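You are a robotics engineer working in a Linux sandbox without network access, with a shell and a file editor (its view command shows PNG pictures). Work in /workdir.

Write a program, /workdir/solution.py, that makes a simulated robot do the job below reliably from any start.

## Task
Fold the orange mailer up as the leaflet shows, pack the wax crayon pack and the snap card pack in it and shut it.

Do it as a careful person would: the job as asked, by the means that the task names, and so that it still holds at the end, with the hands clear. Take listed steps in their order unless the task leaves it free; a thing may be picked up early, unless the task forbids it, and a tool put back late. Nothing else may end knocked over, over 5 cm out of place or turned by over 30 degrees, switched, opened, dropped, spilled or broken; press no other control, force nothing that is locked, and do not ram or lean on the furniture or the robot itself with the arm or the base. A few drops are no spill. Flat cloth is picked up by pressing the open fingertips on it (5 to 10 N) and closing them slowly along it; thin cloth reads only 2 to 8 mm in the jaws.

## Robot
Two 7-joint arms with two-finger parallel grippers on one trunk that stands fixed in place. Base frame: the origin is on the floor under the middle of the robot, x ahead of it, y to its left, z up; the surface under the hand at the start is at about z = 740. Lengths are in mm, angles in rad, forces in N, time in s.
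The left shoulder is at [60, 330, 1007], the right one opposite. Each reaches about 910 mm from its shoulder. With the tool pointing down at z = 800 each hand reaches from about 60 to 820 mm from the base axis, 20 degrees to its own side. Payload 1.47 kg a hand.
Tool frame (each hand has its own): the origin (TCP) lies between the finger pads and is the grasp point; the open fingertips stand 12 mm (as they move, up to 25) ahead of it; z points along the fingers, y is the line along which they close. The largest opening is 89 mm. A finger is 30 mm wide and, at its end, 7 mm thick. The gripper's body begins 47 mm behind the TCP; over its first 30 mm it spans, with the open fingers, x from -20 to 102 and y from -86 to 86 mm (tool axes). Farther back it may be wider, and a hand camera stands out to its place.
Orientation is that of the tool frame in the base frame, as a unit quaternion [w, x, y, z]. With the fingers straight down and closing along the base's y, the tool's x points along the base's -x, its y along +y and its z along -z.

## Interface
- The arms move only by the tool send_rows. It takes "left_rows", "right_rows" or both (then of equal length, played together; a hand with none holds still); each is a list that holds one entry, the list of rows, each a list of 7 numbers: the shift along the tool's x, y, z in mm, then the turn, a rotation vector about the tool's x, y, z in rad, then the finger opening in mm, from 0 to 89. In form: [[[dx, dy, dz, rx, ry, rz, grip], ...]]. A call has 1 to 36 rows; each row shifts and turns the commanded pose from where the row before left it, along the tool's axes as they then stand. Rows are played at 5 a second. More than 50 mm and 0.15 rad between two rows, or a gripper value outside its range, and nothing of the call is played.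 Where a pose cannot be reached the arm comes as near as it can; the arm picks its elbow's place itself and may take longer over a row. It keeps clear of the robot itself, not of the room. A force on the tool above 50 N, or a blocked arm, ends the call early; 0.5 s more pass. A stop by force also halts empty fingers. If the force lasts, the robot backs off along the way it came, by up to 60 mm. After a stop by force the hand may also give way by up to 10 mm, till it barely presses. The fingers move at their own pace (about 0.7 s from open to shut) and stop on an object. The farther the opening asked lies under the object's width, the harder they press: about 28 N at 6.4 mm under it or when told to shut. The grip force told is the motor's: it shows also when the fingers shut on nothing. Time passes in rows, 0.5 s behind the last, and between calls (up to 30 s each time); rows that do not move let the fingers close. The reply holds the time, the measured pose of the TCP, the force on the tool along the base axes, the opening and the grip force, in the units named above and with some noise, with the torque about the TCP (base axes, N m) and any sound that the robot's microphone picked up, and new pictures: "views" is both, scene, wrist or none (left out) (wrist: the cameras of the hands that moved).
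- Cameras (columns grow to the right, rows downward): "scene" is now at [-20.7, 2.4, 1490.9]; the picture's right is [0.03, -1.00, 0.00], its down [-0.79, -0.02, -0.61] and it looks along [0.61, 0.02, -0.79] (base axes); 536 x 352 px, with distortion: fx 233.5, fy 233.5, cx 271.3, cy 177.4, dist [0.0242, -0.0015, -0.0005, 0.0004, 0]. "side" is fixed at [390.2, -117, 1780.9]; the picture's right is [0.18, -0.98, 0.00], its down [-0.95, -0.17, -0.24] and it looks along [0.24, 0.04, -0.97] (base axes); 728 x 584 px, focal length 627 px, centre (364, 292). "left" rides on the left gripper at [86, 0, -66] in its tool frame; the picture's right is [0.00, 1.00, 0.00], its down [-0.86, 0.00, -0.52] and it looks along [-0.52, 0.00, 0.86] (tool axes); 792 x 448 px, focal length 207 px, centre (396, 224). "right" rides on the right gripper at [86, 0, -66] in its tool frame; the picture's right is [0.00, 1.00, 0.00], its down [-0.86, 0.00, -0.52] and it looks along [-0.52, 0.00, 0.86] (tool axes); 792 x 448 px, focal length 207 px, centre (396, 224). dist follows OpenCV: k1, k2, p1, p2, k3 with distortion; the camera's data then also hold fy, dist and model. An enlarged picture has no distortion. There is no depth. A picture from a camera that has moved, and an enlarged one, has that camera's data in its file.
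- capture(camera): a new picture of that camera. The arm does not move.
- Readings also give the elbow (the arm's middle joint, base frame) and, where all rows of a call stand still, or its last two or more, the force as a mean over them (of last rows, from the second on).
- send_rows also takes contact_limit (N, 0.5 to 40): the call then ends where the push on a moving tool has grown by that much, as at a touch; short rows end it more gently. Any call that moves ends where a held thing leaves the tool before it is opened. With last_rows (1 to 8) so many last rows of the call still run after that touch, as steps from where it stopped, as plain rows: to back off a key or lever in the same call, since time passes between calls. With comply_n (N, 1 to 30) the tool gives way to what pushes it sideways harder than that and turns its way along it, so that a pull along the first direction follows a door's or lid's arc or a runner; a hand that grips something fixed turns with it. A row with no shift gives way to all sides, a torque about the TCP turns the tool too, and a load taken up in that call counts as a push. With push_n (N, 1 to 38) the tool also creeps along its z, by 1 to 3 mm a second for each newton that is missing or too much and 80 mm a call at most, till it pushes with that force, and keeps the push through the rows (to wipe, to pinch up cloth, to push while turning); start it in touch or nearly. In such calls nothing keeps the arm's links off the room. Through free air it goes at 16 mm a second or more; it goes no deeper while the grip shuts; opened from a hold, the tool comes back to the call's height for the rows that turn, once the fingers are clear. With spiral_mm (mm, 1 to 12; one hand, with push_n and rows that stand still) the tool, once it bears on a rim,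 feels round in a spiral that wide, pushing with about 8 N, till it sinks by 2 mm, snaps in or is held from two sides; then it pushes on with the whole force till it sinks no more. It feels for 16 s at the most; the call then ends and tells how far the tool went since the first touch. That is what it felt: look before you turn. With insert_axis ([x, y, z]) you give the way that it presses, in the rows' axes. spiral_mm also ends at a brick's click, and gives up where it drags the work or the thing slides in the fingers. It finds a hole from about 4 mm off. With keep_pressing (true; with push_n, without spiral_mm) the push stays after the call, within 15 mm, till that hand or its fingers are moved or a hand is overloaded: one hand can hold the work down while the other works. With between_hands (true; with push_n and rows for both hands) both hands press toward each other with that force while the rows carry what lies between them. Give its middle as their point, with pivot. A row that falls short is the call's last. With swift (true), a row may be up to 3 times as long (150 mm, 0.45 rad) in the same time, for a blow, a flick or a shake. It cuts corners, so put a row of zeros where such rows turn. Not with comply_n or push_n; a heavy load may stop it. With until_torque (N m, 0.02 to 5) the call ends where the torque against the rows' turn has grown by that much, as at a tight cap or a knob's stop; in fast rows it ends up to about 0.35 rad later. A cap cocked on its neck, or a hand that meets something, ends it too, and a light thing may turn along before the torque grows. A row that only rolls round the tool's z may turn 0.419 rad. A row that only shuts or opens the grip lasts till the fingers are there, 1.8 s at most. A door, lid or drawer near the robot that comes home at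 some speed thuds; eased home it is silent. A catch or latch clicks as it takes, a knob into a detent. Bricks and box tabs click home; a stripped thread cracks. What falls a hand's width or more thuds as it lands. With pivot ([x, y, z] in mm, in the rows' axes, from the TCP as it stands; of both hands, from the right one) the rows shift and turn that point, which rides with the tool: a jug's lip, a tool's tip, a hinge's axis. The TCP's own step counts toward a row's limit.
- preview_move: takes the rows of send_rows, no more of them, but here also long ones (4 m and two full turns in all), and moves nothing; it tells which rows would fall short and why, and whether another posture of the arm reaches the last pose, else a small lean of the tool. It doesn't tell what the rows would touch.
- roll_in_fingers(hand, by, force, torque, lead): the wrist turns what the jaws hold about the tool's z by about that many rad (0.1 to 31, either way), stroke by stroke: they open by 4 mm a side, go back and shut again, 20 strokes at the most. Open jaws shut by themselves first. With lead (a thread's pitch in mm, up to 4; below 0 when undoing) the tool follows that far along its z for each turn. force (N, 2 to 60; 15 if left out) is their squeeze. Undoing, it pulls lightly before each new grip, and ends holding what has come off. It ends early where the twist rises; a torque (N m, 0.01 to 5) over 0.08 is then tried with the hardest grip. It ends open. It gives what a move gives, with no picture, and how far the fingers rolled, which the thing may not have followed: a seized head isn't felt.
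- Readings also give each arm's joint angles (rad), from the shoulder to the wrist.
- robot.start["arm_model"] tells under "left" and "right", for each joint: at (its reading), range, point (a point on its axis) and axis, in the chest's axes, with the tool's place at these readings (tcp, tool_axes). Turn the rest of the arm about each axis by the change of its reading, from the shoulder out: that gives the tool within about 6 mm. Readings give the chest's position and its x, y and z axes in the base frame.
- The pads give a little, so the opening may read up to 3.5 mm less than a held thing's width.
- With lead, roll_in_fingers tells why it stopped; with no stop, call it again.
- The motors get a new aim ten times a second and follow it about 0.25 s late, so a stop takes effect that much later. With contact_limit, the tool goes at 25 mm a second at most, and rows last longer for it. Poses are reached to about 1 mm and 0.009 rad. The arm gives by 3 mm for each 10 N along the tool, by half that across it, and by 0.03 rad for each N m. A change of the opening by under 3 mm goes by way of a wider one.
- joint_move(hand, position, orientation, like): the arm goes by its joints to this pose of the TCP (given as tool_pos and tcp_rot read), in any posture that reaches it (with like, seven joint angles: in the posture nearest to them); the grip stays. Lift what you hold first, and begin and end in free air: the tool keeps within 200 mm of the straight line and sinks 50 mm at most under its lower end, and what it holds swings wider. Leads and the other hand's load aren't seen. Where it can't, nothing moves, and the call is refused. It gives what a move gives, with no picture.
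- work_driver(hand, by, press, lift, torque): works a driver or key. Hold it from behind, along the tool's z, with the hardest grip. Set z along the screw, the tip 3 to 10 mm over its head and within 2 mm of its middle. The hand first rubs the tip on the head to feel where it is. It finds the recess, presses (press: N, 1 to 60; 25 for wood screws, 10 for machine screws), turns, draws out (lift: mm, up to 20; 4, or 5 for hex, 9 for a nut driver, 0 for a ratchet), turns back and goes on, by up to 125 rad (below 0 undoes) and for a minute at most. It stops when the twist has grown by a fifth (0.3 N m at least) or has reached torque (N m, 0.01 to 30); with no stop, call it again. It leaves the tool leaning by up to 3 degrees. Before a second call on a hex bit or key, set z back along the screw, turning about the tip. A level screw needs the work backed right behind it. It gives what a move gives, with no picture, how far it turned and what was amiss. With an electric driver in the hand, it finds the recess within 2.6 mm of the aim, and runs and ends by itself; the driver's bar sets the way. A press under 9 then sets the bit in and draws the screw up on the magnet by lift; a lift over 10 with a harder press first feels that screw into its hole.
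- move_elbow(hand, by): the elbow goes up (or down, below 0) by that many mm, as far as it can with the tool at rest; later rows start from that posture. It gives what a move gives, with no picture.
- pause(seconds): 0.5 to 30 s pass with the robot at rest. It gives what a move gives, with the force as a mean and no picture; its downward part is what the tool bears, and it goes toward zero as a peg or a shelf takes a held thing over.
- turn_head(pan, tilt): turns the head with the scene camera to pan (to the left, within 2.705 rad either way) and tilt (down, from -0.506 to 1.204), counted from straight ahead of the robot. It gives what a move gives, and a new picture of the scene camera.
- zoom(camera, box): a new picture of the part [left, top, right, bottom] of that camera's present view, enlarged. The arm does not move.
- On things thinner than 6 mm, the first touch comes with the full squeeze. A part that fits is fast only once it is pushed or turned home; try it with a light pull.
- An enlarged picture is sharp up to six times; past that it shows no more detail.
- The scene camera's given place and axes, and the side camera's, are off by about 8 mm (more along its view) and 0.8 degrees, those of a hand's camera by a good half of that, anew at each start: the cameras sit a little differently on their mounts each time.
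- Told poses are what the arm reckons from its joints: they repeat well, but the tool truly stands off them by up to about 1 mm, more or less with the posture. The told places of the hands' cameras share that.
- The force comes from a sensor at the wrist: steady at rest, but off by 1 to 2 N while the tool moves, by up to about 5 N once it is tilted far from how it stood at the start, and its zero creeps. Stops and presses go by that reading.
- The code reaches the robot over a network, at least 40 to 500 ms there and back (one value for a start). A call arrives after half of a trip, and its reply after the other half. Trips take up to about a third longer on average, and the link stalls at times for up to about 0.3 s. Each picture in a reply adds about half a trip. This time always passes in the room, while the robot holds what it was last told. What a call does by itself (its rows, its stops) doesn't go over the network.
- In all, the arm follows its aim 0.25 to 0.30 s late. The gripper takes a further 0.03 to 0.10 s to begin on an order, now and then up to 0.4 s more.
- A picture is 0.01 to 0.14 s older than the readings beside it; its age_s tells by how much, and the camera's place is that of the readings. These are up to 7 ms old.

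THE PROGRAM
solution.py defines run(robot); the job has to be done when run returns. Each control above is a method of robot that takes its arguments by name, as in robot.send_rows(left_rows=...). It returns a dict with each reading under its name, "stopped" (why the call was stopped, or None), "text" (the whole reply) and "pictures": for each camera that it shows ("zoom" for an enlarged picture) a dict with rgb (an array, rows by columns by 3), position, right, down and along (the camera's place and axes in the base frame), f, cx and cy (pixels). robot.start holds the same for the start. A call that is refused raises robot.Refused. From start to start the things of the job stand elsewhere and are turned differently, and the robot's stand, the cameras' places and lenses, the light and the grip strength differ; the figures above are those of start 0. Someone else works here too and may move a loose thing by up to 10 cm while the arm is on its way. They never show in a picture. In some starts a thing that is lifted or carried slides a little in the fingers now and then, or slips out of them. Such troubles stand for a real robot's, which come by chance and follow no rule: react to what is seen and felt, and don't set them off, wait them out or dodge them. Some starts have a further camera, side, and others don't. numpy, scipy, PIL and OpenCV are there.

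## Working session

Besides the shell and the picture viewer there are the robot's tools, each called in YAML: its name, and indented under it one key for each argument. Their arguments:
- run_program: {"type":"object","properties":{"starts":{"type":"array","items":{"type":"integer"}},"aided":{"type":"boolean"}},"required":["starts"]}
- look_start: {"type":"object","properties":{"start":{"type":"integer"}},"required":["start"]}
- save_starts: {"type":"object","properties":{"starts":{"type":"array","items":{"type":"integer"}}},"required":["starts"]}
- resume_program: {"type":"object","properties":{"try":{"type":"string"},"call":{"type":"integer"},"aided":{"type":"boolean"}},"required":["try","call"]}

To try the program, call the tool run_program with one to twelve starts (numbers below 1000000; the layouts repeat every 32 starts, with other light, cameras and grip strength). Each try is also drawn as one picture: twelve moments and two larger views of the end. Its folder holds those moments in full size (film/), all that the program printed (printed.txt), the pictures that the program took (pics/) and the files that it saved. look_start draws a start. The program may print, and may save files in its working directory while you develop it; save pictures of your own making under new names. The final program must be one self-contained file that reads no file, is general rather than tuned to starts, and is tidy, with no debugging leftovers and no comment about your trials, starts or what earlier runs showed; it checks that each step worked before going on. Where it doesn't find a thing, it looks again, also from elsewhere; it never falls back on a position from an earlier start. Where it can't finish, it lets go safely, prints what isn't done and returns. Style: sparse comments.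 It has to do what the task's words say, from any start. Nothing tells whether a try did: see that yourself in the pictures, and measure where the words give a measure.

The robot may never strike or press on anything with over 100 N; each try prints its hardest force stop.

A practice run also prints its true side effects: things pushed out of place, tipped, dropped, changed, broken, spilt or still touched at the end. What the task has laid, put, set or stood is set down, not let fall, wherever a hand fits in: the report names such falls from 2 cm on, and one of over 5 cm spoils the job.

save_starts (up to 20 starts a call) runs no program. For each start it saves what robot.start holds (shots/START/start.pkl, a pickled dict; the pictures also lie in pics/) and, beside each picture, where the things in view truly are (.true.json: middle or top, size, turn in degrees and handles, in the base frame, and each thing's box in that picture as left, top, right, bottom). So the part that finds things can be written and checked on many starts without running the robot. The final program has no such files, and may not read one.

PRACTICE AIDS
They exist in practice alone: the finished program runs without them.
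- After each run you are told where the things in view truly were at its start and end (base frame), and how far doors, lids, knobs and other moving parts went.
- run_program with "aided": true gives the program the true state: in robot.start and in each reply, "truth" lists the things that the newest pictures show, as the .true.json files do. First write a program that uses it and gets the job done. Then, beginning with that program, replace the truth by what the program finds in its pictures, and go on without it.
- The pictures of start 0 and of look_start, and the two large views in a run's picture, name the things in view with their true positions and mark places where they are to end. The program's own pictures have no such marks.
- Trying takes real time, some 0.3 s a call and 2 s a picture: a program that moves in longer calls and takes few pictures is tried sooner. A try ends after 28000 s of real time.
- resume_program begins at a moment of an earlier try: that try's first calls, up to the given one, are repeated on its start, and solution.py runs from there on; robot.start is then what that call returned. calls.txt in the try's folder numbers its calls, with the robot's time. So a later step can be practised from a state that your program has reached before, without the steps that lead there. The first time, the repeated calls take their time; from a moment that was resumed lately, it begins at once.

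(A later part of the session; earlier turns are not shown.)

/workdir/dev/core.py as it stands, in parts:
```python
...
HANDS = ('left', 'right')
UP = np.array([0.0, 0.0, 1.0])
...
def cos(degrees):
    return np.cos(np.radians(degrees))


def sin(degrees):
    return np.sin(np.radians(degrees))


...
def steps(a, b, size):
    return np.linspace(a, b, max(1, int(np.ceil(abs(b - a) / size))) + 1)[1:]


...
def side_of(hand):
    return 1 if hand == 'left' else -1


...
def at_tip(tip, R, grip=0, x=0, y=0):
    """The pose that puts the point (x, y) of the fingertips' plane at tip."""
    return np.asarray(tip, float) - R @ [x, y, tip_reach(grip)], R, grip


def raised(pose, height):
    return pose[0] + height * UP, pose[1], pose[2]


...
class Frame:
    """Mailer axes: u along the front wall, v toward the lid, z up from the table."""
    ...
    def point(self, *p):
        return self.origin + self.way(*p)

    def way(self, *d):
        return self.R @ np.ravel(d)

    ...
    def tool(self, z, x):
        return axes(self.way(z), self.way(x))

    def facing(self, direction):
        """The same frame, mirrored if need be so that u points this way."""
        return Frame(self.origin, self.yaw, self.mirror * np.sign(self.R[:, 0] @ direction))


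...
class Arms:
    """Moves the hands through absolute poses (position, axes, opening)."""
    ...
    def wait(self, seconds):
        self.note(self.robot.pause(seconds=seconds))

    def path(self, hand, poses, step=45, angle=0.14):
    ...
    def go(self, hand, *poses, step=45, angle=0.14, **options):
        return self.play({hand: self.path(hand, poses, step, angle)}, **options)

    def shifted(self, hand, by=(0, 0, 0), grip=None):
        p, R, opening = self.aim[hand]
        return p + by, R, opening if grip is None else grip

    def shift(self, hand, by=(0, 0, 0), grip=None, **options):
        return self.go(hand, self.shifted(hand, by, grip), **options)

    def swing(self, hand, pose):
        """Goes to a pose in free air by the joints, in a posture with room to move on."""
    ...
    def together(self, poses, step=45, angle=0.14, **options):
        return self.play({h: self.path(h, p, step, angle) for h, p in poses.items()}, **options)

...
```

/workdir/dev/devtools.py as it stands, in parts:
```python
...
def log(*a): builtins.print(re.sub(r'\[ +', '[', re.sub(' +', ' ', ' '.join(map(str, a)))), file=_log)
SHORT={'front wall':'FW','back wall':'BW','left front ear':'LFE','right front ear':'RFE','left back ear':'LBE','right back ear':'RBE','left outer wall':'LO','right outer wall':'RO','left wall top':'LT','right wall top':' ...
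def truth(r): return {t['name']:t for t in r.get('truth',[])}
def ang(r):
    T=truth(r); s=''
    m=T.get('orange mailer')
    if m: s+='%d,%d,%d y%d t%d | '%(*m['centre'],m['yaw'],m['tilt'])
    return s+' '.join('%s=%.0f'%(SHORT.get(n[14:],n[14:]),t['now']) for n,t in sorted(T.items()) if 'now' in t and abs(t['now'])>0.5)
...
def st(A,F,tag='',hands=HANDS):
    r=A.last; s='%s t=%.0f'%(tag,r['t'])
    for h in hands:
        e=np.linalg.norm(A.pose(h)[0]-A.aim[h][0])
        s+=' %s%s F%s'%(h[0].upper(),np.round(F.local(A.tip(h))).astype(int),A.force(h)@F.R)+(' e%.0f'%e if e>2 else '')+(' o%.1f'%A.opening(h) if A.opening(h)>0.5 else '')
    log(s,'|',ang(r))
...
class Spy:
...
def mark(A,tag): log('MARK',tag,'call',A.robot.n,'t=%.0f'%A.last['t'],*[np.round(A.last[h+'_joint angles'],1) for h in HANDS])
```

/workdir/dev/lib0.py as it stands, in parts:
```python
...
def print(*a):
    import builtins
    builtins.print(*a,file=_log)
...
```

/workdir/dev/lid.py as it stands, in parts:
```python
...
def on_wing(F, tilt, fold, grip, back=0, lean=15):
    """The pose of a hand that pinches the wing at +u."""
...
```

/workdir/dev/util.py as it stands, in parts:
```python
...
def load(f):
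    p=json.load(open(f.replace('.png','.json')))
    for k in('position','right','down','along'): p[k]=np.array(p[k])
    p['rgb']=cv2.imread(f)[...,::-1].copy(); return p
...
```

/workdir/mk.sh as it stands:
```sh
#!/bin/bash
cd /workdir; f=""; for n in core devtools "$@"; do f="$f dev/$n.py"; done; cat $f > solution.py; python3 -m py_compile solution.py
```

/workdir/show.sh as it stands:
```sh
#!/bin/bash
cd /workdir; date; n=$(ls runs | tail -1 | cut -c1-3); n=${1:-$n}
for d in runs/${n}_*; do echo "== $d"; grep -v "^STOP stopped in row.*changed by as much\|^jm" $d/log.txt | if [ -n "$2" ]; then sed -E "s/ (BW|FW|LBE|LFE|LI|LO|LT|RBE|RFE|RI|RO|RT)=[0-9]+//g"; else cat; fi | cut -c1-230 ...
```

```bash
cd /workdir && cat > dev/e16.py <<'EOF'

def behind(F, z, v=74):
    R = F.tool([-sin(18), sin(10), -cos(18)], [1, 0, 0])
    return at_tip(F.point(-38, v, 63) + (63 - z) * R[:, 2], R)

def on_flap(F, tilt, fold, u, d, out=0, grip=0, more=0):
    a = tilt + fold
    R = F.tool([-1, 0, 0], [0, sin(a + more), -cos(a + more)])
    return at_tip(F.point(u, 57 - 110 * sin(tilt) - d * sin(a) + out * cos(a), 63.3 + 110 * cos(tilt) + d * cos(a) + out * sin(a)), R)[0], R, grip

def run(robot):
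    A = Arms(Spy(robot)); t0 = time.time()
    for h in HANDS: A.aim[h] = (*A.aim[h][:2], 0)
    F = Frame([482, -2.5, 740], -90)
    sides = {h: F.facing([0, side_of(h), 0]) for h in HANDS}
    L, R = sides['left'], sides['right']
    A.shift('left', grip=14); st(A, F, 'open')
    A.go('left', on_wing(L, 48, 90, 14, 45), step=15); st(A, F, 'out')
    A.go('left', A.shifted('left', L.way(130, 0, 30), 0))
    A.swing('left', raised(behind(L, 60, 110), 110)); st(A, F, 'swung')
    A.go('left', behind(L, 64, 82), behind(L, 56, 75), behind(L, 52), behind(L, 51)); st(A, F, 'behind')
    A.shift('right', grip=14); st(A, F, 'open')
    A.go('left', behind(L, 45), step=3); st(A, F, 'behind')
    A.go('right', on_wing(R, 48, 90, 14, 45), step=15); st(A, F, 'out')
    A.go('right', A.shifted('right', R.way(130, 0, 30), 30)); mark(A, 'held')
    A.swing('right', on_flap(R, 53, 0, 170, 40, 0, 30)); st(A, F, 'swung'); mark(A, 'side')
    A.go('right', on_flap(R, 53, 0, 60, 40, 0, 30), step=30)
    A.shift('right', grip=0); st(A, F, 'pinch')
    for a, b in ((0, 45), (45, 88)):
        A.go('right', *[on_flap(R, 53, f, 60, 40) for f in steps(a, b, 7)]); st(A, F, 'f%d' % b)
    A.wait(3)
    A.go('right', *[on_flap(R, 53, f, 60, 40) for f in steps(88, 50, 7)]); st(A, F, 'back')
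    A.shift('right', grip=20)
    A.go('right', on_flap(R, 53, 50, 100, 40, 0, 20), on_flap(R, 53, 50, 100, 25, 30), on_flap(R, 53, 50, 100, 25, 30), on_flap(R, 53, 50, 42, 25, 30), step=25); st(A, F, 'over'); mark(A, 'over')
    for a, b in ((40, 70), (70, 90), (90, 112)):
        A.go('right', *[on_flap(R, 53, f, 42, 25, 14, 0, 6) for f in steps(a, b, 7)]); st(A, F, 'f%d' % b)
    mark(A, 'flap')
    for t, z in ((58, 40), (63, 34), (68, 28)):
        A.together({'left': [behind(L, z + 3), behind(L, z)], 'right': [on_flap(R, t - 2.5, 112, 42, 23, 14, 0, 6), on_flap(R, t, 112, 42, 22, 14, 0, 6)]}); st(A, F, 't%d' % t)
    A.go('right', on_flap(R, 68, 112, 42, 22, 35, 0, 6), on_flap(R, 68, 112, 170, 22, 35, 0, 6), step=20); st(A, F, 'off')
    mark(A, 'tucked')
    A.go('left', A.shifted('left', F.way(0, 10, 20)), A.shifted('left', L.way(60, 30, 120)), step=15); st(A, F, 'free')
    top = at_tip(F.point(0, -35, 64.5), L.tool(-UP, [1, 0, 0]))
    A.go('left', raised(top, 110), raised(top, 70))
    for z in (30, 12, 4, -3):
        A.go('left', raised(top, z), step=8); st(A, F, 'top')
    A.go('left', raised(top, 6), raised(top, 12), raised(top, 60), step=15); st(A, F, 'free')
    A.wait(5); st(A, F, 'rest'); log(ang(A.robot.capture(camera='left')))
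    log(time.time() - t0)
EOF
./mk.sh cage walls sides lid e16
```

```text
(no output)
```

resume_program:
  try: "035_start0"
  call: 204
  aided: true

```text
start 0: the program ran to its end; ended at 515 s after 34 calls; force stops 0; side effects: none; picture: runs/037_start0/film.png
truly, at the start (base frame, mm): orange mailer middle [547.0, 40.0, 741.0], turned -108.0 degrees; wax crayon pack middle [614.0, 295.0, 749.0], turned 163.0 degrees; orange mailer inside top [551.0, 39.0, 743.0], turned -108.0 degrees; snap card pack middle [696.0, -403.0, 749.0], turned 177.0 degrees; orange mailer right inner wall middle [486.0, -144.0, 741.0], turned to 0.0 degrees (shut 90.0, open 0.0); orange mailer right wall top middle [497.0, -112.0, 741.0], turned to 0.0 degrees (shut 90.0, open 0.0); orange mailer right outer wall middle [508.0, -79.0, 741.0], turned to -0.0 degrees (shut 90.0, open 0.0); orange mailer right front ear middle [429.0, -42.0, 741.0], turned to -0.0 degrees (shut 90.0, open 0.0); orange mailer right back ear middle [593.0, -96.0, 741.0], turned to 0.0 degrees (shut 90.0, open 0.0); orange mailer left front ear middle [501.0, 176.0, 741.0], turned to -0.0 degrees (shut 90.0, open 0.0); orange mailer front wall middle [464.0, 68.0, 741.0], turned to 0.0 degrees (shut 90.0, open 0.0); orange mailer left outer wall middle [586.0, 159.0, 741.0], turned to -0.0 degrees (shut 90.0, open 0.0); orange mailer left wall top middle [597.0, 192.0, 741.0], turned to 0.0 degrees (shut 90.0, open 0.0); orange mailer right lid wing middle [680.0, -115.0, 741.0], turned to 0.0 degrees (shut 90.0, open 0.0); orange mailer left inner wall middle [608.0, 224.0, 741.0], turned to 0.0 degrees (shut 90.0, open 0.0); orange mailer back wall middle [631.0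, 12.0, 741.0], turned to -0.0 degrees (shut 90.0, open 0.0)
truly, at the end (base frame, mm): orange mailer middle [524.0, -5.0, 741.0], turned -90.0 degrees; wax crayon pack middle [520.0, -7.0, 771.0], turned 90.0 degrees; orange mailer tuck flap middle [465.0, -5.0, 859.0], turned to 59.4 degrees (shut 90.0, open 0.0); orange mailer lid middle [535.0, -5.0, 837.0], turned to 52.4 degrees (shut 90.0, open 0.0); orange mailer front wall middle [467.0, -5.0, 773.0], turned to 89.7 degrees (shut 90.0, open 0.0); orange mailer left lid wing middle [521.0, 78.0, 819.0], turned to 88.2 degrees (shut 90.0, open 0.0); orange mailer right lid wing middle [520.0, -88.0, 819.0], turned to 88.2 degrees (shut 90.0, open 0.0); orange mailer left wall top middle [524.0, 85.0, 804.0], turned to 92.5 degrees (shut 90.0, open 0.0); orange mailer right wall top middle [524.0, -95.0, 805.0], turned to 89.6 degrees (shut 90.0, open 0.0); orange mailer left inner wall middle [524.0, 81.0, 773.0], turned to 86.8 degrees (shut 90.0, open 0.0); orange mailer right outer wall middle [524.0, -99.0, 773.0], turned to 89.6 degrees (shut 90.0, open 0.0); orange mailer left outer wall middle [524.0, 88.0, 773.0], turned to 89.6 degrees (shut 90.0, open 0.0); orange mailer back wall middle [580.0, -5.0, 773.0], turned to 91.2 degrees (shut 90.0, open 0.0)
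truly, parts that move: orange mailer right inner wall turns from 90 (shut) to 0 (open) degrees: 0 at the start, 0 to 89.8 on the way, 89.8 at the end; orange mailer right wall top turns from 90 (shut) to 0 (open) degrees: 0 at the start, 0 to 89.6 on the way, 89.6 at the end; orange mailer right outer wall turns from 90 (shut) to 0 (open) degrees: -0 at the start, -0 to 89.6 on the way, 89.6 at the end; orange mailer right front ear turns from 90 (shut) to 0 (open) degrees: -0 at the start, -0 to -0 on the way, -0 at the end; orange mailer right back ear turns from 90 (shut) to 0 (open) degrees: 0 at the start, 0 to 0 on the way, 0 at the end; orange mailer left front ear turns from 90 (shut) to 0 (open) degrees: -0 at the start, -0 to -0 on the way, -0 at the end; orange mailer front wall turns from 90 (shut) to 0 (open) degrees: 0 at the start, 0 to 89.8 on the way, 89.7 at the end; orange mailer left outer wall turns from 90 (shut) to 0 (open) degrees: -0 at the start, -0 to 89.6 on the way, 89.6 at the end
```

```bash
cd /workdir && ./show.sh 037 s
```

```text
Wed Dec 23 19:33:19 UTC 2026
== runs/037_start0
open t=443 L[-83 -11 86] F[0.3 0.8 0.2] o13.9 R[81 -11 87] F[-1.9 -0.7 3.4] o3.1 | 483,-3,742 y-91 t0 | LW=88 lid=48 RW=90
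out t=444 L[-82 -52 105] F[-0.2 0.7 0. ] o13.9 R[81 -11 87] F[-1.7 -0.5 3.1] o3.1 | 483,-3,742 y-91 t0 | LW=88 lid=48 RW=90
swung t=452 L[39 111 170] F[0.2 0.6 0.4] R[82 -11 87] F[-1.3 -1. 3.3] o3.1 | 483,-4,742 y-90 t0 | LW=88 lid=48 RW=90
behind t=454 L[41 77 55] F[-0.8 1.2 4.7] e3 R[82 -11 86] F[-1.5 -1.3 2.3] e2 o3.1 | 483,-4,741 y-90 t0 | LW=88 lid=48 RW=90
open t=455 L[41 77 54] F[-0.4 1.1 3.6] e2 R[81 -12 85] F[-0.5 -0.5 -0.6] e2 o13.9 | 483,-4,741 y-90 t0 | LW=88 lid=49 RW=88
behind t=456 L[43 78 49] F[-0.2 1. 4.8] e3 R[81 -12 85] F[-0.4 -0.5 -0.3] e2 o13.9 | 483,-4,741 y-90 t0 | LW=88 lid=52 RW=88
out t=458 L[43 78 49] F[-0.1 1.5 4.5] e3 R[84 -51 104] F[-0.4 -0.4 -0.6] e2 o13.9 | 483,-4,741 y-90 t0 | LW=88 lid=52 RW=88
MARK held call 9 t=460 [0.7 0.5 -0.1 1.9 0.5 0.4 1.8] [0.4 -0.5 0.1 3. -2.3 0.6 2.7]
swung t=466 L[43 77 47] F[0. 0.9 3.4] R[169 -63 154] F[0.1 -0.4 -0.6] o30.0 | 481,-4,741 y-90 t0 | LW=88 lid=52 RW=88
MARK side call 10 t=466 [0.7 0.5 -0.1 1.9 0.5 0.4 1.8] [-0.2 0.4 -0.1 2.4 1.3 1.7 -0.6]
pinch t=470 L[43 77 47] F[0. 0.6 3.3] R[59 -64 154] F[-0.2 -1.5 -0.2] o2.9 | 481,-4,741 y-90 t0 | LW=88 lid=52 RW=88
f45 t=472 L[43 77 46] F[0. 2.1 1.6] R[59 -71 124] F[0.2 -3.5 -0.4] o3.1 | 482,-4,741 y-90 t0 | LW=88 lid=53 RW=88 TF=43
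f88 t=474 L[43 77 47] F[0.2 3. 1.9] R[59 -57 98] F[1. -4.1 -0.1] o2.9 | 484,-4,741 y-90 t0 | LW=88 lid=54 RW=88 TF=85
back t=480 L[43 77 47] F[-0.5 0.9 4. ] R[59 -70 120] F[-0. -0.4 -0.2] o2.9 | 483,-4,741 y-90 t0 | LW=88 lid=53 RW=88 TF=48
over t=484 L[43 77 47] F[0.3 1.3 3.2] R[42 -63 153] F[0.3 -0.1 -0.3] | 483,-4,741 y-90 t0 | LW=88 lid=53 RW=88 TF=48
MARK over call 18 t=484 [0.7 0.5 -0.1 1.9 0.5 0.4 1.8] [-0. 0.4 0.1 2.5 1.6 1.5 -1.5]
f70 t=486 L[43 77 46] F[0. 1. 1.3] R[42 -60 127] F[-0.1 -2.2 0.9] | 485,-4,741 y-89 t0 | LW=88 lid=56 RW=88 TF=64
f90 t=488 L[43 78 46] F[0.3 2.5 0.7] R[42 -59 118] F[1.1 -4.6 2.5] | 486,-3,741 y-89 t0 | LW=88 lid=56 RW=88 TF=82
f112 t=489 L[43 79 47] F[0.2 4.2 0.3] e2 R[41 -53 108] F[0.8 -4.9 1.9] e3 | 487,-3,741 y-89 t0 | LW=88 lid=56 RW=88 TF=105
MARK flap call 21 t=489 [0.7 0.5 -0.1 1.9 0.5 0.4 1.8] [-0. 0.5 0.1 2.4 1.6 1.5 -2.7]
t58 t=491 L[44 80 44] F[-0.4 3.6 2.9] e3 R[41 -56 102] F[1.3 -4.6 2.9] e2 | 487,-3,741 y-89 t0 | LW=88 lid=59 RW=88 TF=104
t63 t=492 L[46 80 42] F[-3.3 1.6 8.4] e7 R[41 -59 93] F[1.2 -5. 4. ] e2 | 487,-3,741 y-89 t0 | LW=88 lid=59 RW=88 TF=103
t68 t=493 L[48 82 40] F[-3.1 1.3 13.9] e11 R[41 -62 84] F[0.8 -6.1 6.2] e3 | 487,-3,741 y-89 t0 | LW=88 lid=59 RW=88 TF=103
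off t=496 L[48 83 40] F[-2.3 2.5 13.1] e11 R[169 -80 83] F[-0. -0.5 -0.2] | 487,-3,741 y-89 t0 | LW=88 lid=59 RW=88 TF=103
MARK tucked call 25 t=496 [0.7 0.6 -0.1 1.9 0.5 0.4 1.8] [0.9 1.4 -1.2 2.4 1.9 2.7 -3.1]
free t=499 L[-12 109 151] F[0.1 0.2 0.1] R[170 -81 82] F[0.3 -0.4 -0.3] | 487,-3,741 y-89 t0 | LW=88 lid=41 RW=88 TF=59
top t=502 L[0 -36 95] F[-0. -1.2 1.9] R[170 -81 82] F[0.1 -0.5 -0.2] | 513,-5,741 y-90 t0 | LW=88 lid=64 RW=88 TF=69
top t=504 L[0 -35 78] F[-0. -1.3 2.2] R[170 -81 82] F[0.3 -0.5 -0.4] | 520,-5,741 y-90 t0 | LW=89 lid=72 RW=89 TF=68
top t=505 L[0 -36 69] F[-0.1 -0.9 1.5] R[170 -81 82] F[0.2 -0.7 -0.3] | 522,-5,741 y-90 t0 | LW=89 lid=76 RW=89 TF=68
top t=506 L[0 -36 62] F[0.2 -1.4 1.8] R[170 -81 82] F[0.2 -0.5 -0.4] | 523,-5,741 y-90 t0 | LW=89 lid=78 RW=89 TF=67
free t=508 L[0 -36 125] F[-0.2 0. 0. ] R[170 -81 82] F[-0. -0.6 -0.1] | 524,-5,741 y-90 t0 | LW=88 lid=52 RW=88 TF=59
rest t=514 L[0 -36 125] F[-0.1 0. 0. ] R[170 -80 82] F[0.1 -0.5 -0.1] | 524,-5,741 y-90 t0 | LW=88 lid=52 RW=88 TF=59
524,-5,741 y-90 t0 | LW=88 lid=52 RW=88 TF=59
203.39506459236145
```

```bash
cd /workdir && cat > dev/e16.py <<'EOF'

def behind(F, z, v=72):
    R = F.tool([-sin(18), sin(10), -cos(18)], [1, 0, 0])
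    return at_tip(F.point(-38, v, 63) + (63 - z) * R[:, 2], R)

def flap_point(F, tilt, fold, u, d):
    a = tilt + fold
    return F.point(u, 57 - 110 * sin(tilt) - d * sin(a), 63.3 + 110 * cos(tilt) + d * cos(a))

def level_tool(F, a):
    return F.tool([-1, 0, 0], [0, sin(a), -cos(a)])

def on_flap(F, tilt, fold, u, grip=0):
    R = level_tool(F, tilt + fold)
    return at_tip(flap_point(F, tilt, fold, u, 40), R)[0], R, grip

def against_flap(F, point):
    return at_tip(point + F.way(0, -18, 10.5), level_tool(F, 100))

def run(robot):
    A = Arms(Spy(robot)); t0 = time.time()
    for h in HANDS: A.aim[h] = (*A.aim[h][:2], 0)
    F = Frame([482, -2.5, 740], -90)
    sides = {h: F.facing([0, side_of(h), 0]) for h in HANDS}
    L, R = sides['left'], sides['right']
    A.shift('left', grip=14); st(A, F, 'open')
    A.go('left', on_wing(L, 48, 90, 14, 45), step=15); st(A, F, 'out')
    A.go('left', A.shifted('left', L.way(130, 0, 30), 0))
    A.swing('left', raised(behind(L, 60, 110), 110)); st(A, F, 'swung')
    A.go('left', behind(L, 68, 82), behind(L, 60, 73), behind(L, 56), behind(L, 54)); st(A, F, 'behind')
    A.shift('right', grip=14); st(A, F, 'open')
    A.go('left', behind(L, 51), step=3); st(A, F, 'behind')
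    A.go('right', on_wing(R, 48, 90, 14, 45), step=15); st(A, F, 'out')
    A.go('right', A.shifted('right', R.way(130, 0, 30), 30)); mark(A, 'held')
    T = 49
    A.swing('right', on_flap(R, T, 0, 170, 30)); st(A, F, 'swung'); mark(A, 'side')
    A.go('right', on_flap(R, T, 0, 60, 30), step=30)
    A.shift('right', grip=0); st(A, F, 'pinch')
    A.go('right', *[on_flap(R, T, f, 60) for f in steps(0, 91, 7)]); st(A, F, 'f91')
    A.wait(3)
    A.go('right', *[on_flap(R, T, f, 60) for f in steps(91, 51, 7)]); st(A, F, 'back')
    A.shift('right', grip=20)
    A.go('right', on_flap(R, T, 51, 100, 20), *[against_flap(R, flap_point(R, T, 25, u, 30)) for u in (100, 100, 42)], step=25); st(A, F, 'over'); mark(A, 'over')
    for a, b in ((40, 75), (75, 100), (100, 128)):
        A.go('right', *[against_flap(R, flap_point(R, T, f, 42, np.interp(f, (50, 80), (30, 43)))) for f in steps(a, b, 7)]); st(A, F, 'f%d' % b)
    mark(A, 'flap')
    for k in (1, 2, 3):
        A.together({'left': [behind(L, 51 - 7.5 * j) for j in (k - .5, k)], 'right': [against_flap(R, R.point(42, -30 - 4 * j, 91 - 6 * j)) for j in (k - .5, k)]}); st(A, F, 'k%d' % k)
    A.go('right', A.shifted('right', R.way(0, -22, 3)), A.shifted('right', R.way(130, -22, 20)), step=20); st(A, F, 'off')
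    mark(A, 'tucked')
    A.go('left', A.shifted('left', F.way(0, 10, 20)), A.shifted('left', L.way(60, 30, 120)), step=15); st(A, F, 'free')
    top = at_tip(F.point(0, -35, 64.5), L.tool(-UP, [1, 0, 0]))
    A.go('left', raised(top, 110), raised(top, 70))
    for z in (30, 12, 4, -3):
        A.go('left', raised(top, z), step=8); st(A, F, 'top')
    A.go('left', raised(top, 6), raised(top, 12), raised(top, 60), step=15); st(A, F, 'free')
    A.wait(5); st(A, F, 'rest'); log(ang(A.robot.capture(camera='left')))
    log(time.time() - t0)
EOF
./mk.sh cage walls sides lid e16
```

```text
(no output)
```

resume_program:
  try: "035_start0"
  call: 204
  aided: true

```text
start 0: the program ran to its end; ended at 512 s after 33 calls; force stops 0; side effects: none; picture: runs/038_start0/film.png
truly, at the start (base frame, mm): orange mailer middle [547.0, 40.0, 741.0], turned -108.0 degrees; wax crayon pack middle [614.0, 295.0, 749.0], turned 163.0 degrees; orange mailer inside top [551.0, 39.0, 743.0], turned -108.0 degrees; snap card pack middle [696.0, -403.0, 749.0], turned 177.0 degrees; orange mailer right inner wall middle [486.0, -144.0, 741.0], turned to 0.0 degrees (shut 90.0, open 0.0); orange mailer right wall top middle [497.0, -112.0, 741.0], turned to 0.0 degrees (shut 90.0, open 0.0); orange mailer right outer wall middle [508.0, -79.0, 741.0], turned to -0.0 degrees (shut 90.0, open 0.0); orange mailer right front ear middle [429.0, -42.0, 741.0], turned to -0.0 degrees (shut 90.0, open 0.0); orange mailer right back ear middle [593.0, -96.0, 741.0], turned to 0.0 degrees (shut 90.0, open 0.0); orange mailer left front ear middle [501.0, 176.0, 741.0], turned to -0.0 degrees (shut 90.0, open 0.0); orange mailer front wall middle [464.0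, 68.0, 741.0], turned to 0.0 degrees (shut 90.0, open 0.0); orange mailer left outer wall middle [586.0, 159.0, 741.0], turned to -0.0 degrees (shut 90.0, open 0.0); orange mailer left wall top middle [597.0, 192.0, 741.0], turned to 0.0 degrees (shut 90.0, open 0.0); orange mailer right lid wing middle [680.0, -115.0, 741.0], turned to 0.0 degrees (shut 90.0, open 0.0); orange mailer left inner wall middle [608.0, 224.0, 741.0], turned to 0.0 degrees (shut 90.0, open 0.0); orange mailer back wall middle [631.0, 12.0, 741.0], turned to -0.0 degrees (shut 90.0, open 0.0)
truly, at the end (base frame, mm): orange mailer middle [486.0, -3.0, 741.0], turned -89.0 degrees; orange mailer lid middle [486.0, -3.0, 802.0], turned to 91.2 degrees (shut 90.0, open 0.0); orange mailer front wall middle [429.0, -4.0, 773.0], turned to 89.1 degrees (shut 90.0, open 0.0); orange mailer tuck flap middle [432.0, -4.0, 772.0], turned to 88.4 degrees (shut 90.0, open 0.0); orange mailer left wall top middle [484.0, 87.0, 804.0], turned to 92.4 degrees (shut 90.0, open 0.0); orange mailer right wall top middle [487.0, -93.0, 805.0], turned to 89.5 degrees (shut 90.0, open 0.0); orange mailer left lid wing middle [485.0, 80.0, 779.0], turned to 89.0 degrees (shut 90.0, open 0.0); orange mailer right lid wing middle [488.0, -85.0, 779.0], turned to 89.0 degrees (shut 90.0, open 0.0); orange mailer left inner wall middle [484.0, 83.0, 773.0], turned to 86.9 degrees (shut 90.0, open 0.0); orange mailer back wall middle [541.0, -2.0, 773.0], turned to 91.2 degrees (shut 90.0, open 0.0); orange mailer right inner wall middle [487.0, -89.0, 774.0], turned to 89.9 degrees (shut 90.0, open 0.0); orange mailer right outer wall middle [487.0, -96.0, 773.0], turned to 89.6 degrees (shut 90.0, open 0.0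); orange mailer left outer wall middle [484.0, 91.0, 773.0], turned to 89.6 degrees (shut 90.0, open 0.0)
truly, parts that move: orange mailer right inner wall turns from 90 (shut) to 0 (open) degrees: 0 at the start, 0 to 89.9 on the way, 89.9 at the end; orange mailer right wall top turns from 90 (shut) to 0 (open) degrees: 0 at the start, 0 to 89.6 on the way, 89.5 at the end; orange mailer right outer wall turns from 90 (shut) to 0 (open) degrees: -0 at the start, -0 to 90.4 on the way, 89.6 at the end; orange mailer right front ear turns from 90 (shut) to 0 (open) degrees: -0 at the start, -0 to -0 on the way, -0 at the end; orange mailer right back ear turns from 90 (shut) to 0 (open) degrees: 0 at the start, 0 to 0 on the way, 0 at the end; orange mailer left front ear turns from 90 (shut) to 0 (open) degrees: -0 at the start, -0 to -0 on the way, -0 at the end; orange mailer front wall turns from 90 (shut) to 0 (open) degrees: 0 at the start, 0 to 89.8 on the way, 89.1 at the end; orange mailer left outer wall turns from 90 (shut) to 0 (open) degrees: -0 at the start, -0 to 89.6 on the way, 89.6 at the end
```

```bash
cd /workdir && ./show.sh 038 s
```

```text
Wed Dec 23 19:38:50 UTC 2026
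== runs/038_start0
open t=443 L[-83 -11 86] F[0.1 1. -0.1] o13.9 R[81 -11 87] F[-1.9 -0.6 3.2] o3.1 | 483,-3,742 y-90 t0 | LW=88 lid=48 RW=90
out t=444 L[-82 -53 105] F[0.4 0.5 -0.1] e2 o13.9 R[81 -11 87] F[-1.8 -0.7 3.3] o3.1 | 483,-3,742 y-91 t0 | LW=88 lid=48 RW=90
swung t=450 L[40 110 171] F[0.1 0.3 0.4] R[81 -11 87] F[-1.3 -1.1 3.5] o3.1 | 483,-4,742 y-90 t0 | LW=88 lid=48 RW=90
behind t=452 L[41 75 57] F[-0.8 1. 3.5] e2 R[82 -11 86] F[-1.4 -0.9 2.6] o3.1 | 483,-4,741 y-90 t0 | LW=88 lid=48 RW=90
open t=454 L[41 75 56] F[-0.8 0.6 3.1] e2 R[81 -12 85] F[-0.2 -0.4 -0.6] e2 o13.9 | 483,-4,741 y-90 t0 | LW=88 lid=48 RW=88
behind t=455 L[42 75 54] F[-0.8 1. 4. ] e2 R[80 -12 85] F[-0.4 -0.7 -0.8] o13.9 | 483,-4,741 y-90 t0 | LW=88 lid=50 RW=88
out t=456 L[42 75 53] F[-0.1 1.6 3. ] R[84 -51 105] F[-0.4 -0.5 -0.5] e2 o13.9 | 483,-4,741 y-90 t0 | LW=88 lid=50 RW=88
MARK held call 9 t=458 [0.7 0.5 -0.1 1.9 0.5 0.4 1.8] [0.4 -0.5 0.1 3. -2.3 0.6 2.7]
swung t=465 L[42 74 52] F[0.4 0.6 2.1] R[170 -56 162] F[0.2 -0.2 -0.4] o30.0 | 480,-4,741 y-90 t0 | LW=88 lid=50 RW=88
MARK side call 10 t=465 [0.7 0.5 -0.1 1.9 0.5 0.4 1.8] [-0.2 0.4 -0.1 2.4 1.3 1.7 -0.5]
pinch t=468 L[42 75 53] F[0.1 1.7 3.6] R[59 -57 162] F[-0.2 -2.4 -0.5] o2.9 | 480,-4,741 y-90 t0 | LW=88 lid=47 RW=88
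f91 t=471 L[41 74 52] F[0.2 3.7 1.4] R[60 -53 105] F[0.9 -5. 1.1] o2.9 | 483,-3,741 y-90 t0 | LW=88 lid=51 RW=88 TF=88
back t=477 L[42 74 53] F[0.1 3. 2.8] R[60 -66 128] F[-0. -2.5 0. ] o2.9 | 482,-4,741 y-90 t0 | LW=88 lid=50 RW=88 TF=49
over t=481 L[42 74 52] F[0.4 1.4 2.9] R[42 -73 153] F[0.4 -0.7 -0.4] | 482,-4,741 y-90 t0 | LW=88 lid=50 RW=88 TF=49
MARK over call 17 t=481 [0.7 0.5 -0.1 1.9 0.5 0.4 1.8] [-0. 0.3 0.1 2.5 1.6 1.5 -1.4]
f75 t=483 L[42 73 51] F[0. 0.3 0.5] R[42 -78 122] F[0.4 -1.7 1.1] | 482,-4,741 y-90 t0 | LW=88 lid=55 RW=88 TF=62
f100 t=485 L[41 75 52] F[-0.3 2.1 1.4] R[41 -67 109] F[0.1 -4.3 2.1] | 484,-3,741 y-89 t0 | LW=88 lid=56 RW=88 TF=86
f128 t=486 L[40 77 52] F[-0.2 6.4 0.7] e4 R[41 -49 103] F[1.2 -8.6 4. ] e3 | 486,-2,741 y-89 t0 | LW=88 lid=56 RW=88 TF=122
MARK flap call 20 t=486 [0.7 0.5 -0.1 1.9 0.5 0.4 1.8] [-0. 0.6 0.1 2.3 1.6 1.5 -1.5]
k1 t=488 L[43 78 47] F[-1.1 3.6 3.8] e4 R[42 -53 95] F[0.5 -3.3 1.6] | 486,-3,741 y-89 t0 | LW=88 lid=55 RW=88 TF=117
k2 t=489 L[45 79 44] F[-2.5 1.6 8.7] e7 R[42 -56 90] F[0.9 -2.3 4.7] | 486,-3,741 y-89 t0 | LW=88 lid=57 RW=88 TF=114
k3 t=490 L[48 80 39] F[-3.7 0.4 12.1] e8 R[43 -57 88] F[2.2 -0.2 15.6] e5 | 486,-3,741 y-89 t0 | LW=88 lid=62 RW=89 TF=113
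off t=493 L[48 80 36] F[-2.4 1.3 8.1] e5 R[173 -82 103] F[-0. -0.3 -0.2] | 486,-3,741 y-89 t0 | LW=88 lid=66 RW=88 TF=105
MARK tucked call 24 t=493 [0.7 0.6 -0.1 1.9 0.5 0.4 1.7] [-0.2 0.5 -0.1 2.4 1.3 1.7 -1.5]
free t=496 L[-11 107 151] F[0.2 0.2 0.1] R[172 -82 103] F[0.2 -0.3 -0.4] | 486,-3,741 y-89 t0 | LW=88 lid=66 RW=88 TF=105
top t=500 L[1 -35 95] F[0.8 -0.2 2.5] R[172 -82 103] F[0.4 -0.6 -0.5] | 486,-3,741 y-89 t0 | LW=89 lid=72 RW=89 TF=103
top t=502 L[1 -36 77] F[-0.2 -0.6 2.8] R[172 -82 103] F[0.2 -0.5 -0.4] | 486,-3,741 y-89 t0 | LW=89 lid=82 RW=89 TF=97
top t=503 L[1 -36 69] F[-0. -1.1 2.9] R[172 -82 103] F[0.1 -0.6 -0.3] | 486,-3,741 y-89 t0 | LW=89 lid=87 RW=89 TF=93
top t=504 L[1 -36 63] F[0.7 0.1 2.3] R[172 -82 103] F[0.2 -0.5 -0.5] | 486,-3,741 y-89 t0 | LW=89 lid=91 RW=89 TF=88
free t=506 L[0 -35 124] F[-0.3 -0.3 0.1] R[172 -82 103] F[-0. -0.4 -0.4] | 486,-3,741 y-89 t0 | LW=89 lid=91 RW=89 TF=88
rest t=512 L[0 -35 124] F[-0.1 -0.1 0.1] R[172 -82 103] F[0.1 -0.4 -0.3] | 486,-3,741 y-89 t0 | LW=89 lid=91 RW=89 TF=88
486,-3,741 y-89 t0 | LW=89 lid=91 RW=89 TF=88
209.94739961624146
```

```bash
cd /workdir && cp dev/e16.py dev/e16_ok.py && cat tmp/edges.py | head -40; cat > tmp/lay.py <<'EOF'
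import pickle,json,glob,numpy as np
for s in range(32):
    S=pickle.load(open(f'/workdir/shots/{s}/start.pkl','rb'))
    T={}
    for f in glob.glob(f'/workdir/shots/{s}/pics/*.true.json'):
        for t in json.load(open(f))['things']: T[t['name']]=t
    g=lambda n:('%4d %4d y%4d'%(*T[n]['centre'][:2],T[n]['yaw'])+' '+'x'.join('%d'%v for v in T[n]['size']) if n in T else '-')
    print(s,'|',g('orange mailer'),'|',g('wax crayon pack'),'|',g('snap card pack'),'|',len(S['pictures']),np.round(S['pictures']['scene']['position']).astype(int),S['pictures']['scene']['rgb'].shape[:2],round(S['pictures']['left']['f']),S['head pan, tilt'], np.round(S['left_tool_pos']).astype(int))
print(S.keys(), S['pictures']['scene'].keys())
EOF
python3 tmp/lay.py
```

```text
import sys; sys.path.insert(0,'dev')
from util import *
import pickle
strips=[]
for s in range(32):
    st=pickle.load(open(f'shots/{s}/start.pkl','rb')); p=st['pictures']['scene']
    p={k:(np.array(v) if k in('position','right','down','along') else v) for k,v in p.items()}
    im=plane(p,(0,0,740),(0,-1,0),(1,0,0),(-60,60),(100,600),1)
    im=cv2.resize(im,(50,500))
    for x in range(150,600,50): cv2.line(im,(0,600-x),(8,600-x),(255,255,0),1)
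    cv2.putText(im,str(s),(15,495),0,0.45,(255,255,0),1)
    strips.append(im)
    T=json.load(open(glob.glob(f'shots/{s}/pics/*scene*.true.json')[0]))['things']; T={t['name']:t for t in T}
    print(s,*[(n[:4],[int(c) for c in T[n]['centre'][:2]],int(T[n]['yaw'])) for n in('orange mailer','wax crayon pack','snap card pack') if n in T], 'side' in st['pictures'])
cv2.imwrite('tmp/a.png',np.hstack(strips)[...,::-1])
print({k:v for k,v in p.items() if k!='rgb'})
0 |  547   40 y-108 186x113x3 |  614  295 y 163 95x52x18 |  696 -403 y 177 82x56x19 | 4 [ -21    2 1491] (352, 536) 207 [0.028, 0.911] [ 433  163 1063]
1 |  548   23 y -62 186x113x3 |  678  301 y  49 95x52x18 |  659 -326 y -93 82x56x19 | 4 [ -22   10 1490] (352, 536) 207 [0.129, 0.925] [ 348  608 1036]
2 |  553   85 y -84 186x113x3 |  682  290 y  33 95x52x18 |  474 -289 y  25 82x56x19 | 4 [ -20    2 1491] (352, 536) 207 [0.024, 0.908] [ 389  252 1056]
3 |  602   76 y  70 186x113x3 |  543  352 y-143 95x52x18 |  508 -317 y-172 82x56x19 | 4 [ -22    8 1489] (352, 536) 207 [0.099, 0.93] [ 420  194 1038]
4 |  426   -2 y-115 186x113x3 |  523  321 y -63 95x52x18 |  560 -361 y  35 82x56x19 | 4 [ -26   -4 1485] (352, 536) 207 [-0.052, 0.988] [508 157 978]
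5 |  599  115 y-113 186x113x3 |  598  345 y-144 95x52x18 |  484 -333 y  54 82x56x19 | 4 [ -22    2 1489] (352, 536) 207 [0.028, 0.932] [ 416  202 1056]
6 |  604   73 y 134 186x113x3 |  494  411 y -16 95x52x18 |  590 -295 y  88 82x56x19 | 4 [ -14   24 1506] (352, 536) 207 [0.271, 0.74] [ 405  224 1082]
7 |  580  -13 y -62 186x113x3 |  628  405 y 158 95x52x18 |  554 -338 y-124 82x56x19 | 4 [ -19    7 1494] (352, 536) 207 [0.087, 0.874] [440 145 993]
8 |  561  185 y -75 186x113x3 |  553  503 y-166 95x52x18 |  648 -164 y  88 82x56x19 | 4 [ -20   14 1493] (352, 536) 207 [0.175, 0.885] [ 366  282 1081]
9 |  519  -18 y -98 186x113x3 |  571  345 y-146 95x52x18 |  638 -317 y 141 82x56x19 | 4 [ -21    2 1491] (352, 536) 207 [0.026, 0.916] [480 233 986]
10 |  514  152 y-134 186x113x3 |  493  383 y  28 95x52x18 |  721 -202 y -22 82x56x19 | 4 [ -25   10 1487] (352, 536) 207 [0.134, 0.962] [503 315 986]
11 |  506   67 y -47 186x113x3 |  506  451 y  50 95x52x18 |  460 -174 y-143 82x56x19 | 4 [ -26   20 1487] (352, 536) 207 [0.26, 0.956] [ 405  224 1080]
12 |  455   10 y -96 186x113x3 |  595  227 y-168 95x52x18 |  594 -278 y 143 82x56x19 | 4 [ -23    0 1488] (352, 536) 207 [-0.005, 0.946] [441 679 987]
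13 |  566  193 y -76 186x113x3 |  578  510 y  35 95x52x18 |  551 -202 y-117 82x56x19 | 4 [ -22   16 1492] (352, 536) 207 [0.201, 0.904] [454 452 978]
14 |  572   85 y -89 186x113x3 |  723  440 y-125 95x52x18 |  698  -98 y  90 82x56x19 | 4 [ -18   10 1495] (352, 536) 207 [0.117, 0.857] [ 297  652 1037]
15 |  556   32 y-100 186x113x3 |  735  240 y-114 95x52x18 |  693 -278 y -16 82x56x19 | 4 [ -20   -8 1493] (352, 536) 207 [-0.096, 0.888] [348 608 990]
16 |  456  112 y -96 186x113x3 |  617  381 y  65 95x52x18 |  570 -372 y 159 82x56x19 | 4 [ -23   -5 1488] (352, 536) 207 [-0.065, 0.944] [ 455  280 1008]
17 |  564   18 y-108 186x113x3 |  660  356 y  48 95x52x18 |  650 -252 y-176 82x56x19 | 4 [ -20    3 1492] (352, 536) 207 [0.04, 0.902] [ 417  200 1045]
18 |  539   10 y-146 186x113x3 |  543  315 y-140 95x52x18 |  558 -324 y -45 82x56x19 | 4 [ -23    8 1489] (352, 536) 207 [0.106, 0.939] [586 263 975]
19 |  571   39 y 149 186x113x3 |  514  393 y-109 95x52x18 |  596 -315 y-110 82x56x19 | 4 [ -21    5 1490] (352, 536) 207 [0.059, 0.92] [ 416  202 1024]
20 |  576  120 y  32 186x113x3 |  664  316 y   6 95x52x18 |  576 -232 y  30 82x56x19 | 4 [ -24   16 1488] (352, 536) 207 [0.204, 0.942] [ 309  644 1033]
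21 |  663  182 y 109 186x113x3 |  510  526 y-161 95x52x18 |  584 -147 y -88 82x56x19 | 4 [ -20   15 1493] (352, 536) 207 [0.18, 0.881] [ 474  330 1053]
22 |  596   59 y  51 186x113x3 |  625  409 y  67 95x52x18 |  450 -220 y-165 82x56x19 | 4 [ -24   10 1488] (352, 536) 207 [0.124, 0.944] [ 414  208 1082]
23 |  548   83 y-137 186x113x3 |  446  361 y 122 95x52x18 |  439 -223 y  87 82x56x19 | 4 [ -25   13 1487] (352, 536) 207 [0.173, 0.96] [ 464  266 1017]
24 |  677  116 y  92 186x113x3 |  714  483 y  83 95x52x18 |  845 -157 y  58 82x56x19 | 4 [ -15   17 1501] (352, 536) 207 [0.197, 0.789] [ 475  343 1057]
25 |  545   34 y -88 186x113x3 |  612  443 y   1 95x52x18 |  604 -292 y -69 82x56x19 | 4 [ -10    0 1508] (352, 536) 207 [0.003, 0.717] [ 441  279 1059]
26 |  491   80 y -58 186x113x3 |  495  385 y -74 95x52x18 |  568 -270 y  39 82x56x19 | 4 [ -25   15 1487] (352, 536) 207 [0.194, 0.956] [ 415  202 1081]
27 |  555   50 y -58 186x113x3 |  566  298 y -73 95x52x18 |  678 -399 y -20 82x56x19 | 4 [ -20    0 1492] (352, 536) 207 [0.0, 0.902] [ 468  258 1000]
28 |  453   -1 y-122 186x113x3 |  401  269 y 178 95x52x18 |  641 -267 y  90 82x56x19 | 4 [ -26    7 1485] (352, 536) 207 [0.098, 0.983] [476 241 974]
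29 |  601   84 y 116 186x113x3 |  588  368 y  12 95x52x18 |  537 -213 y   2 82x56x19 | 4 [ -21   15 1492] (352, 536) 207 [0.18, 0.894] [479 238 996]
30 |  510  -43 y -72 186x113x3 |  491  311 y -16 95x52x18 |  477 -407 y  92 82x56x19 | 4 [ -26   -9 1485] (352, 536) 207 [-0.12, 0.983] [ 379   98 1060]
31 |  604   84 y -30 186x113x3 |  539  412 y  -1 95x52x18 |  514 -201 y 160 82x56x19 | 4 [ -20    6 1492] (352, 536) 207 [0.075, 0.894] [ 414  207 1081]
dict_keys(['stopped', 'text', 't', 'left_tool_pos', 'left_tcp_rot', 'left_contact_force', 'left_ft_torque', 'left_opening', 'left_grasp_force', 'left_joint angles', 'left_elbow', 'right_tool_pos', 'right_tcp_rot', 'right_contact_force', 'right_ft_torque', 'right_opening', 'right_grasp_force', 'right_joint angles', 'right_elbow', 'chest position', 'chest axes', 'head pan, tilt', 'pictures', 'arm_model']) dict_keys(['position', 'right', 'down', 'along', 'f', 'cx', 'cy', 'fy', 'dist', 'model', 'age_s', 'rgb'])
```

```bash
cd /workdir && python3 -c "
import sys,glob; sys.path.insert(0,'dev'); from util import *
ims=[cv2.resize(cv2.imread(glob.glob(f'shots/{s}/pics/*scene.png')[0]),(322,211),interpolation=cv2.INTER_AREA) for s in range(32)]
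for s,i in enumerate(ims): cv2.putText(i,str(s),(4,16),0,0.55,(0,255,255),1)
ims+= [np.zeros_like(ims[0])]*3
cv2.imwrite('tmp/s.png',np.vstack([np.hstack(ims[k:k+5]) for k in range(0,35,5)]))"
```

```text
(no output)
```

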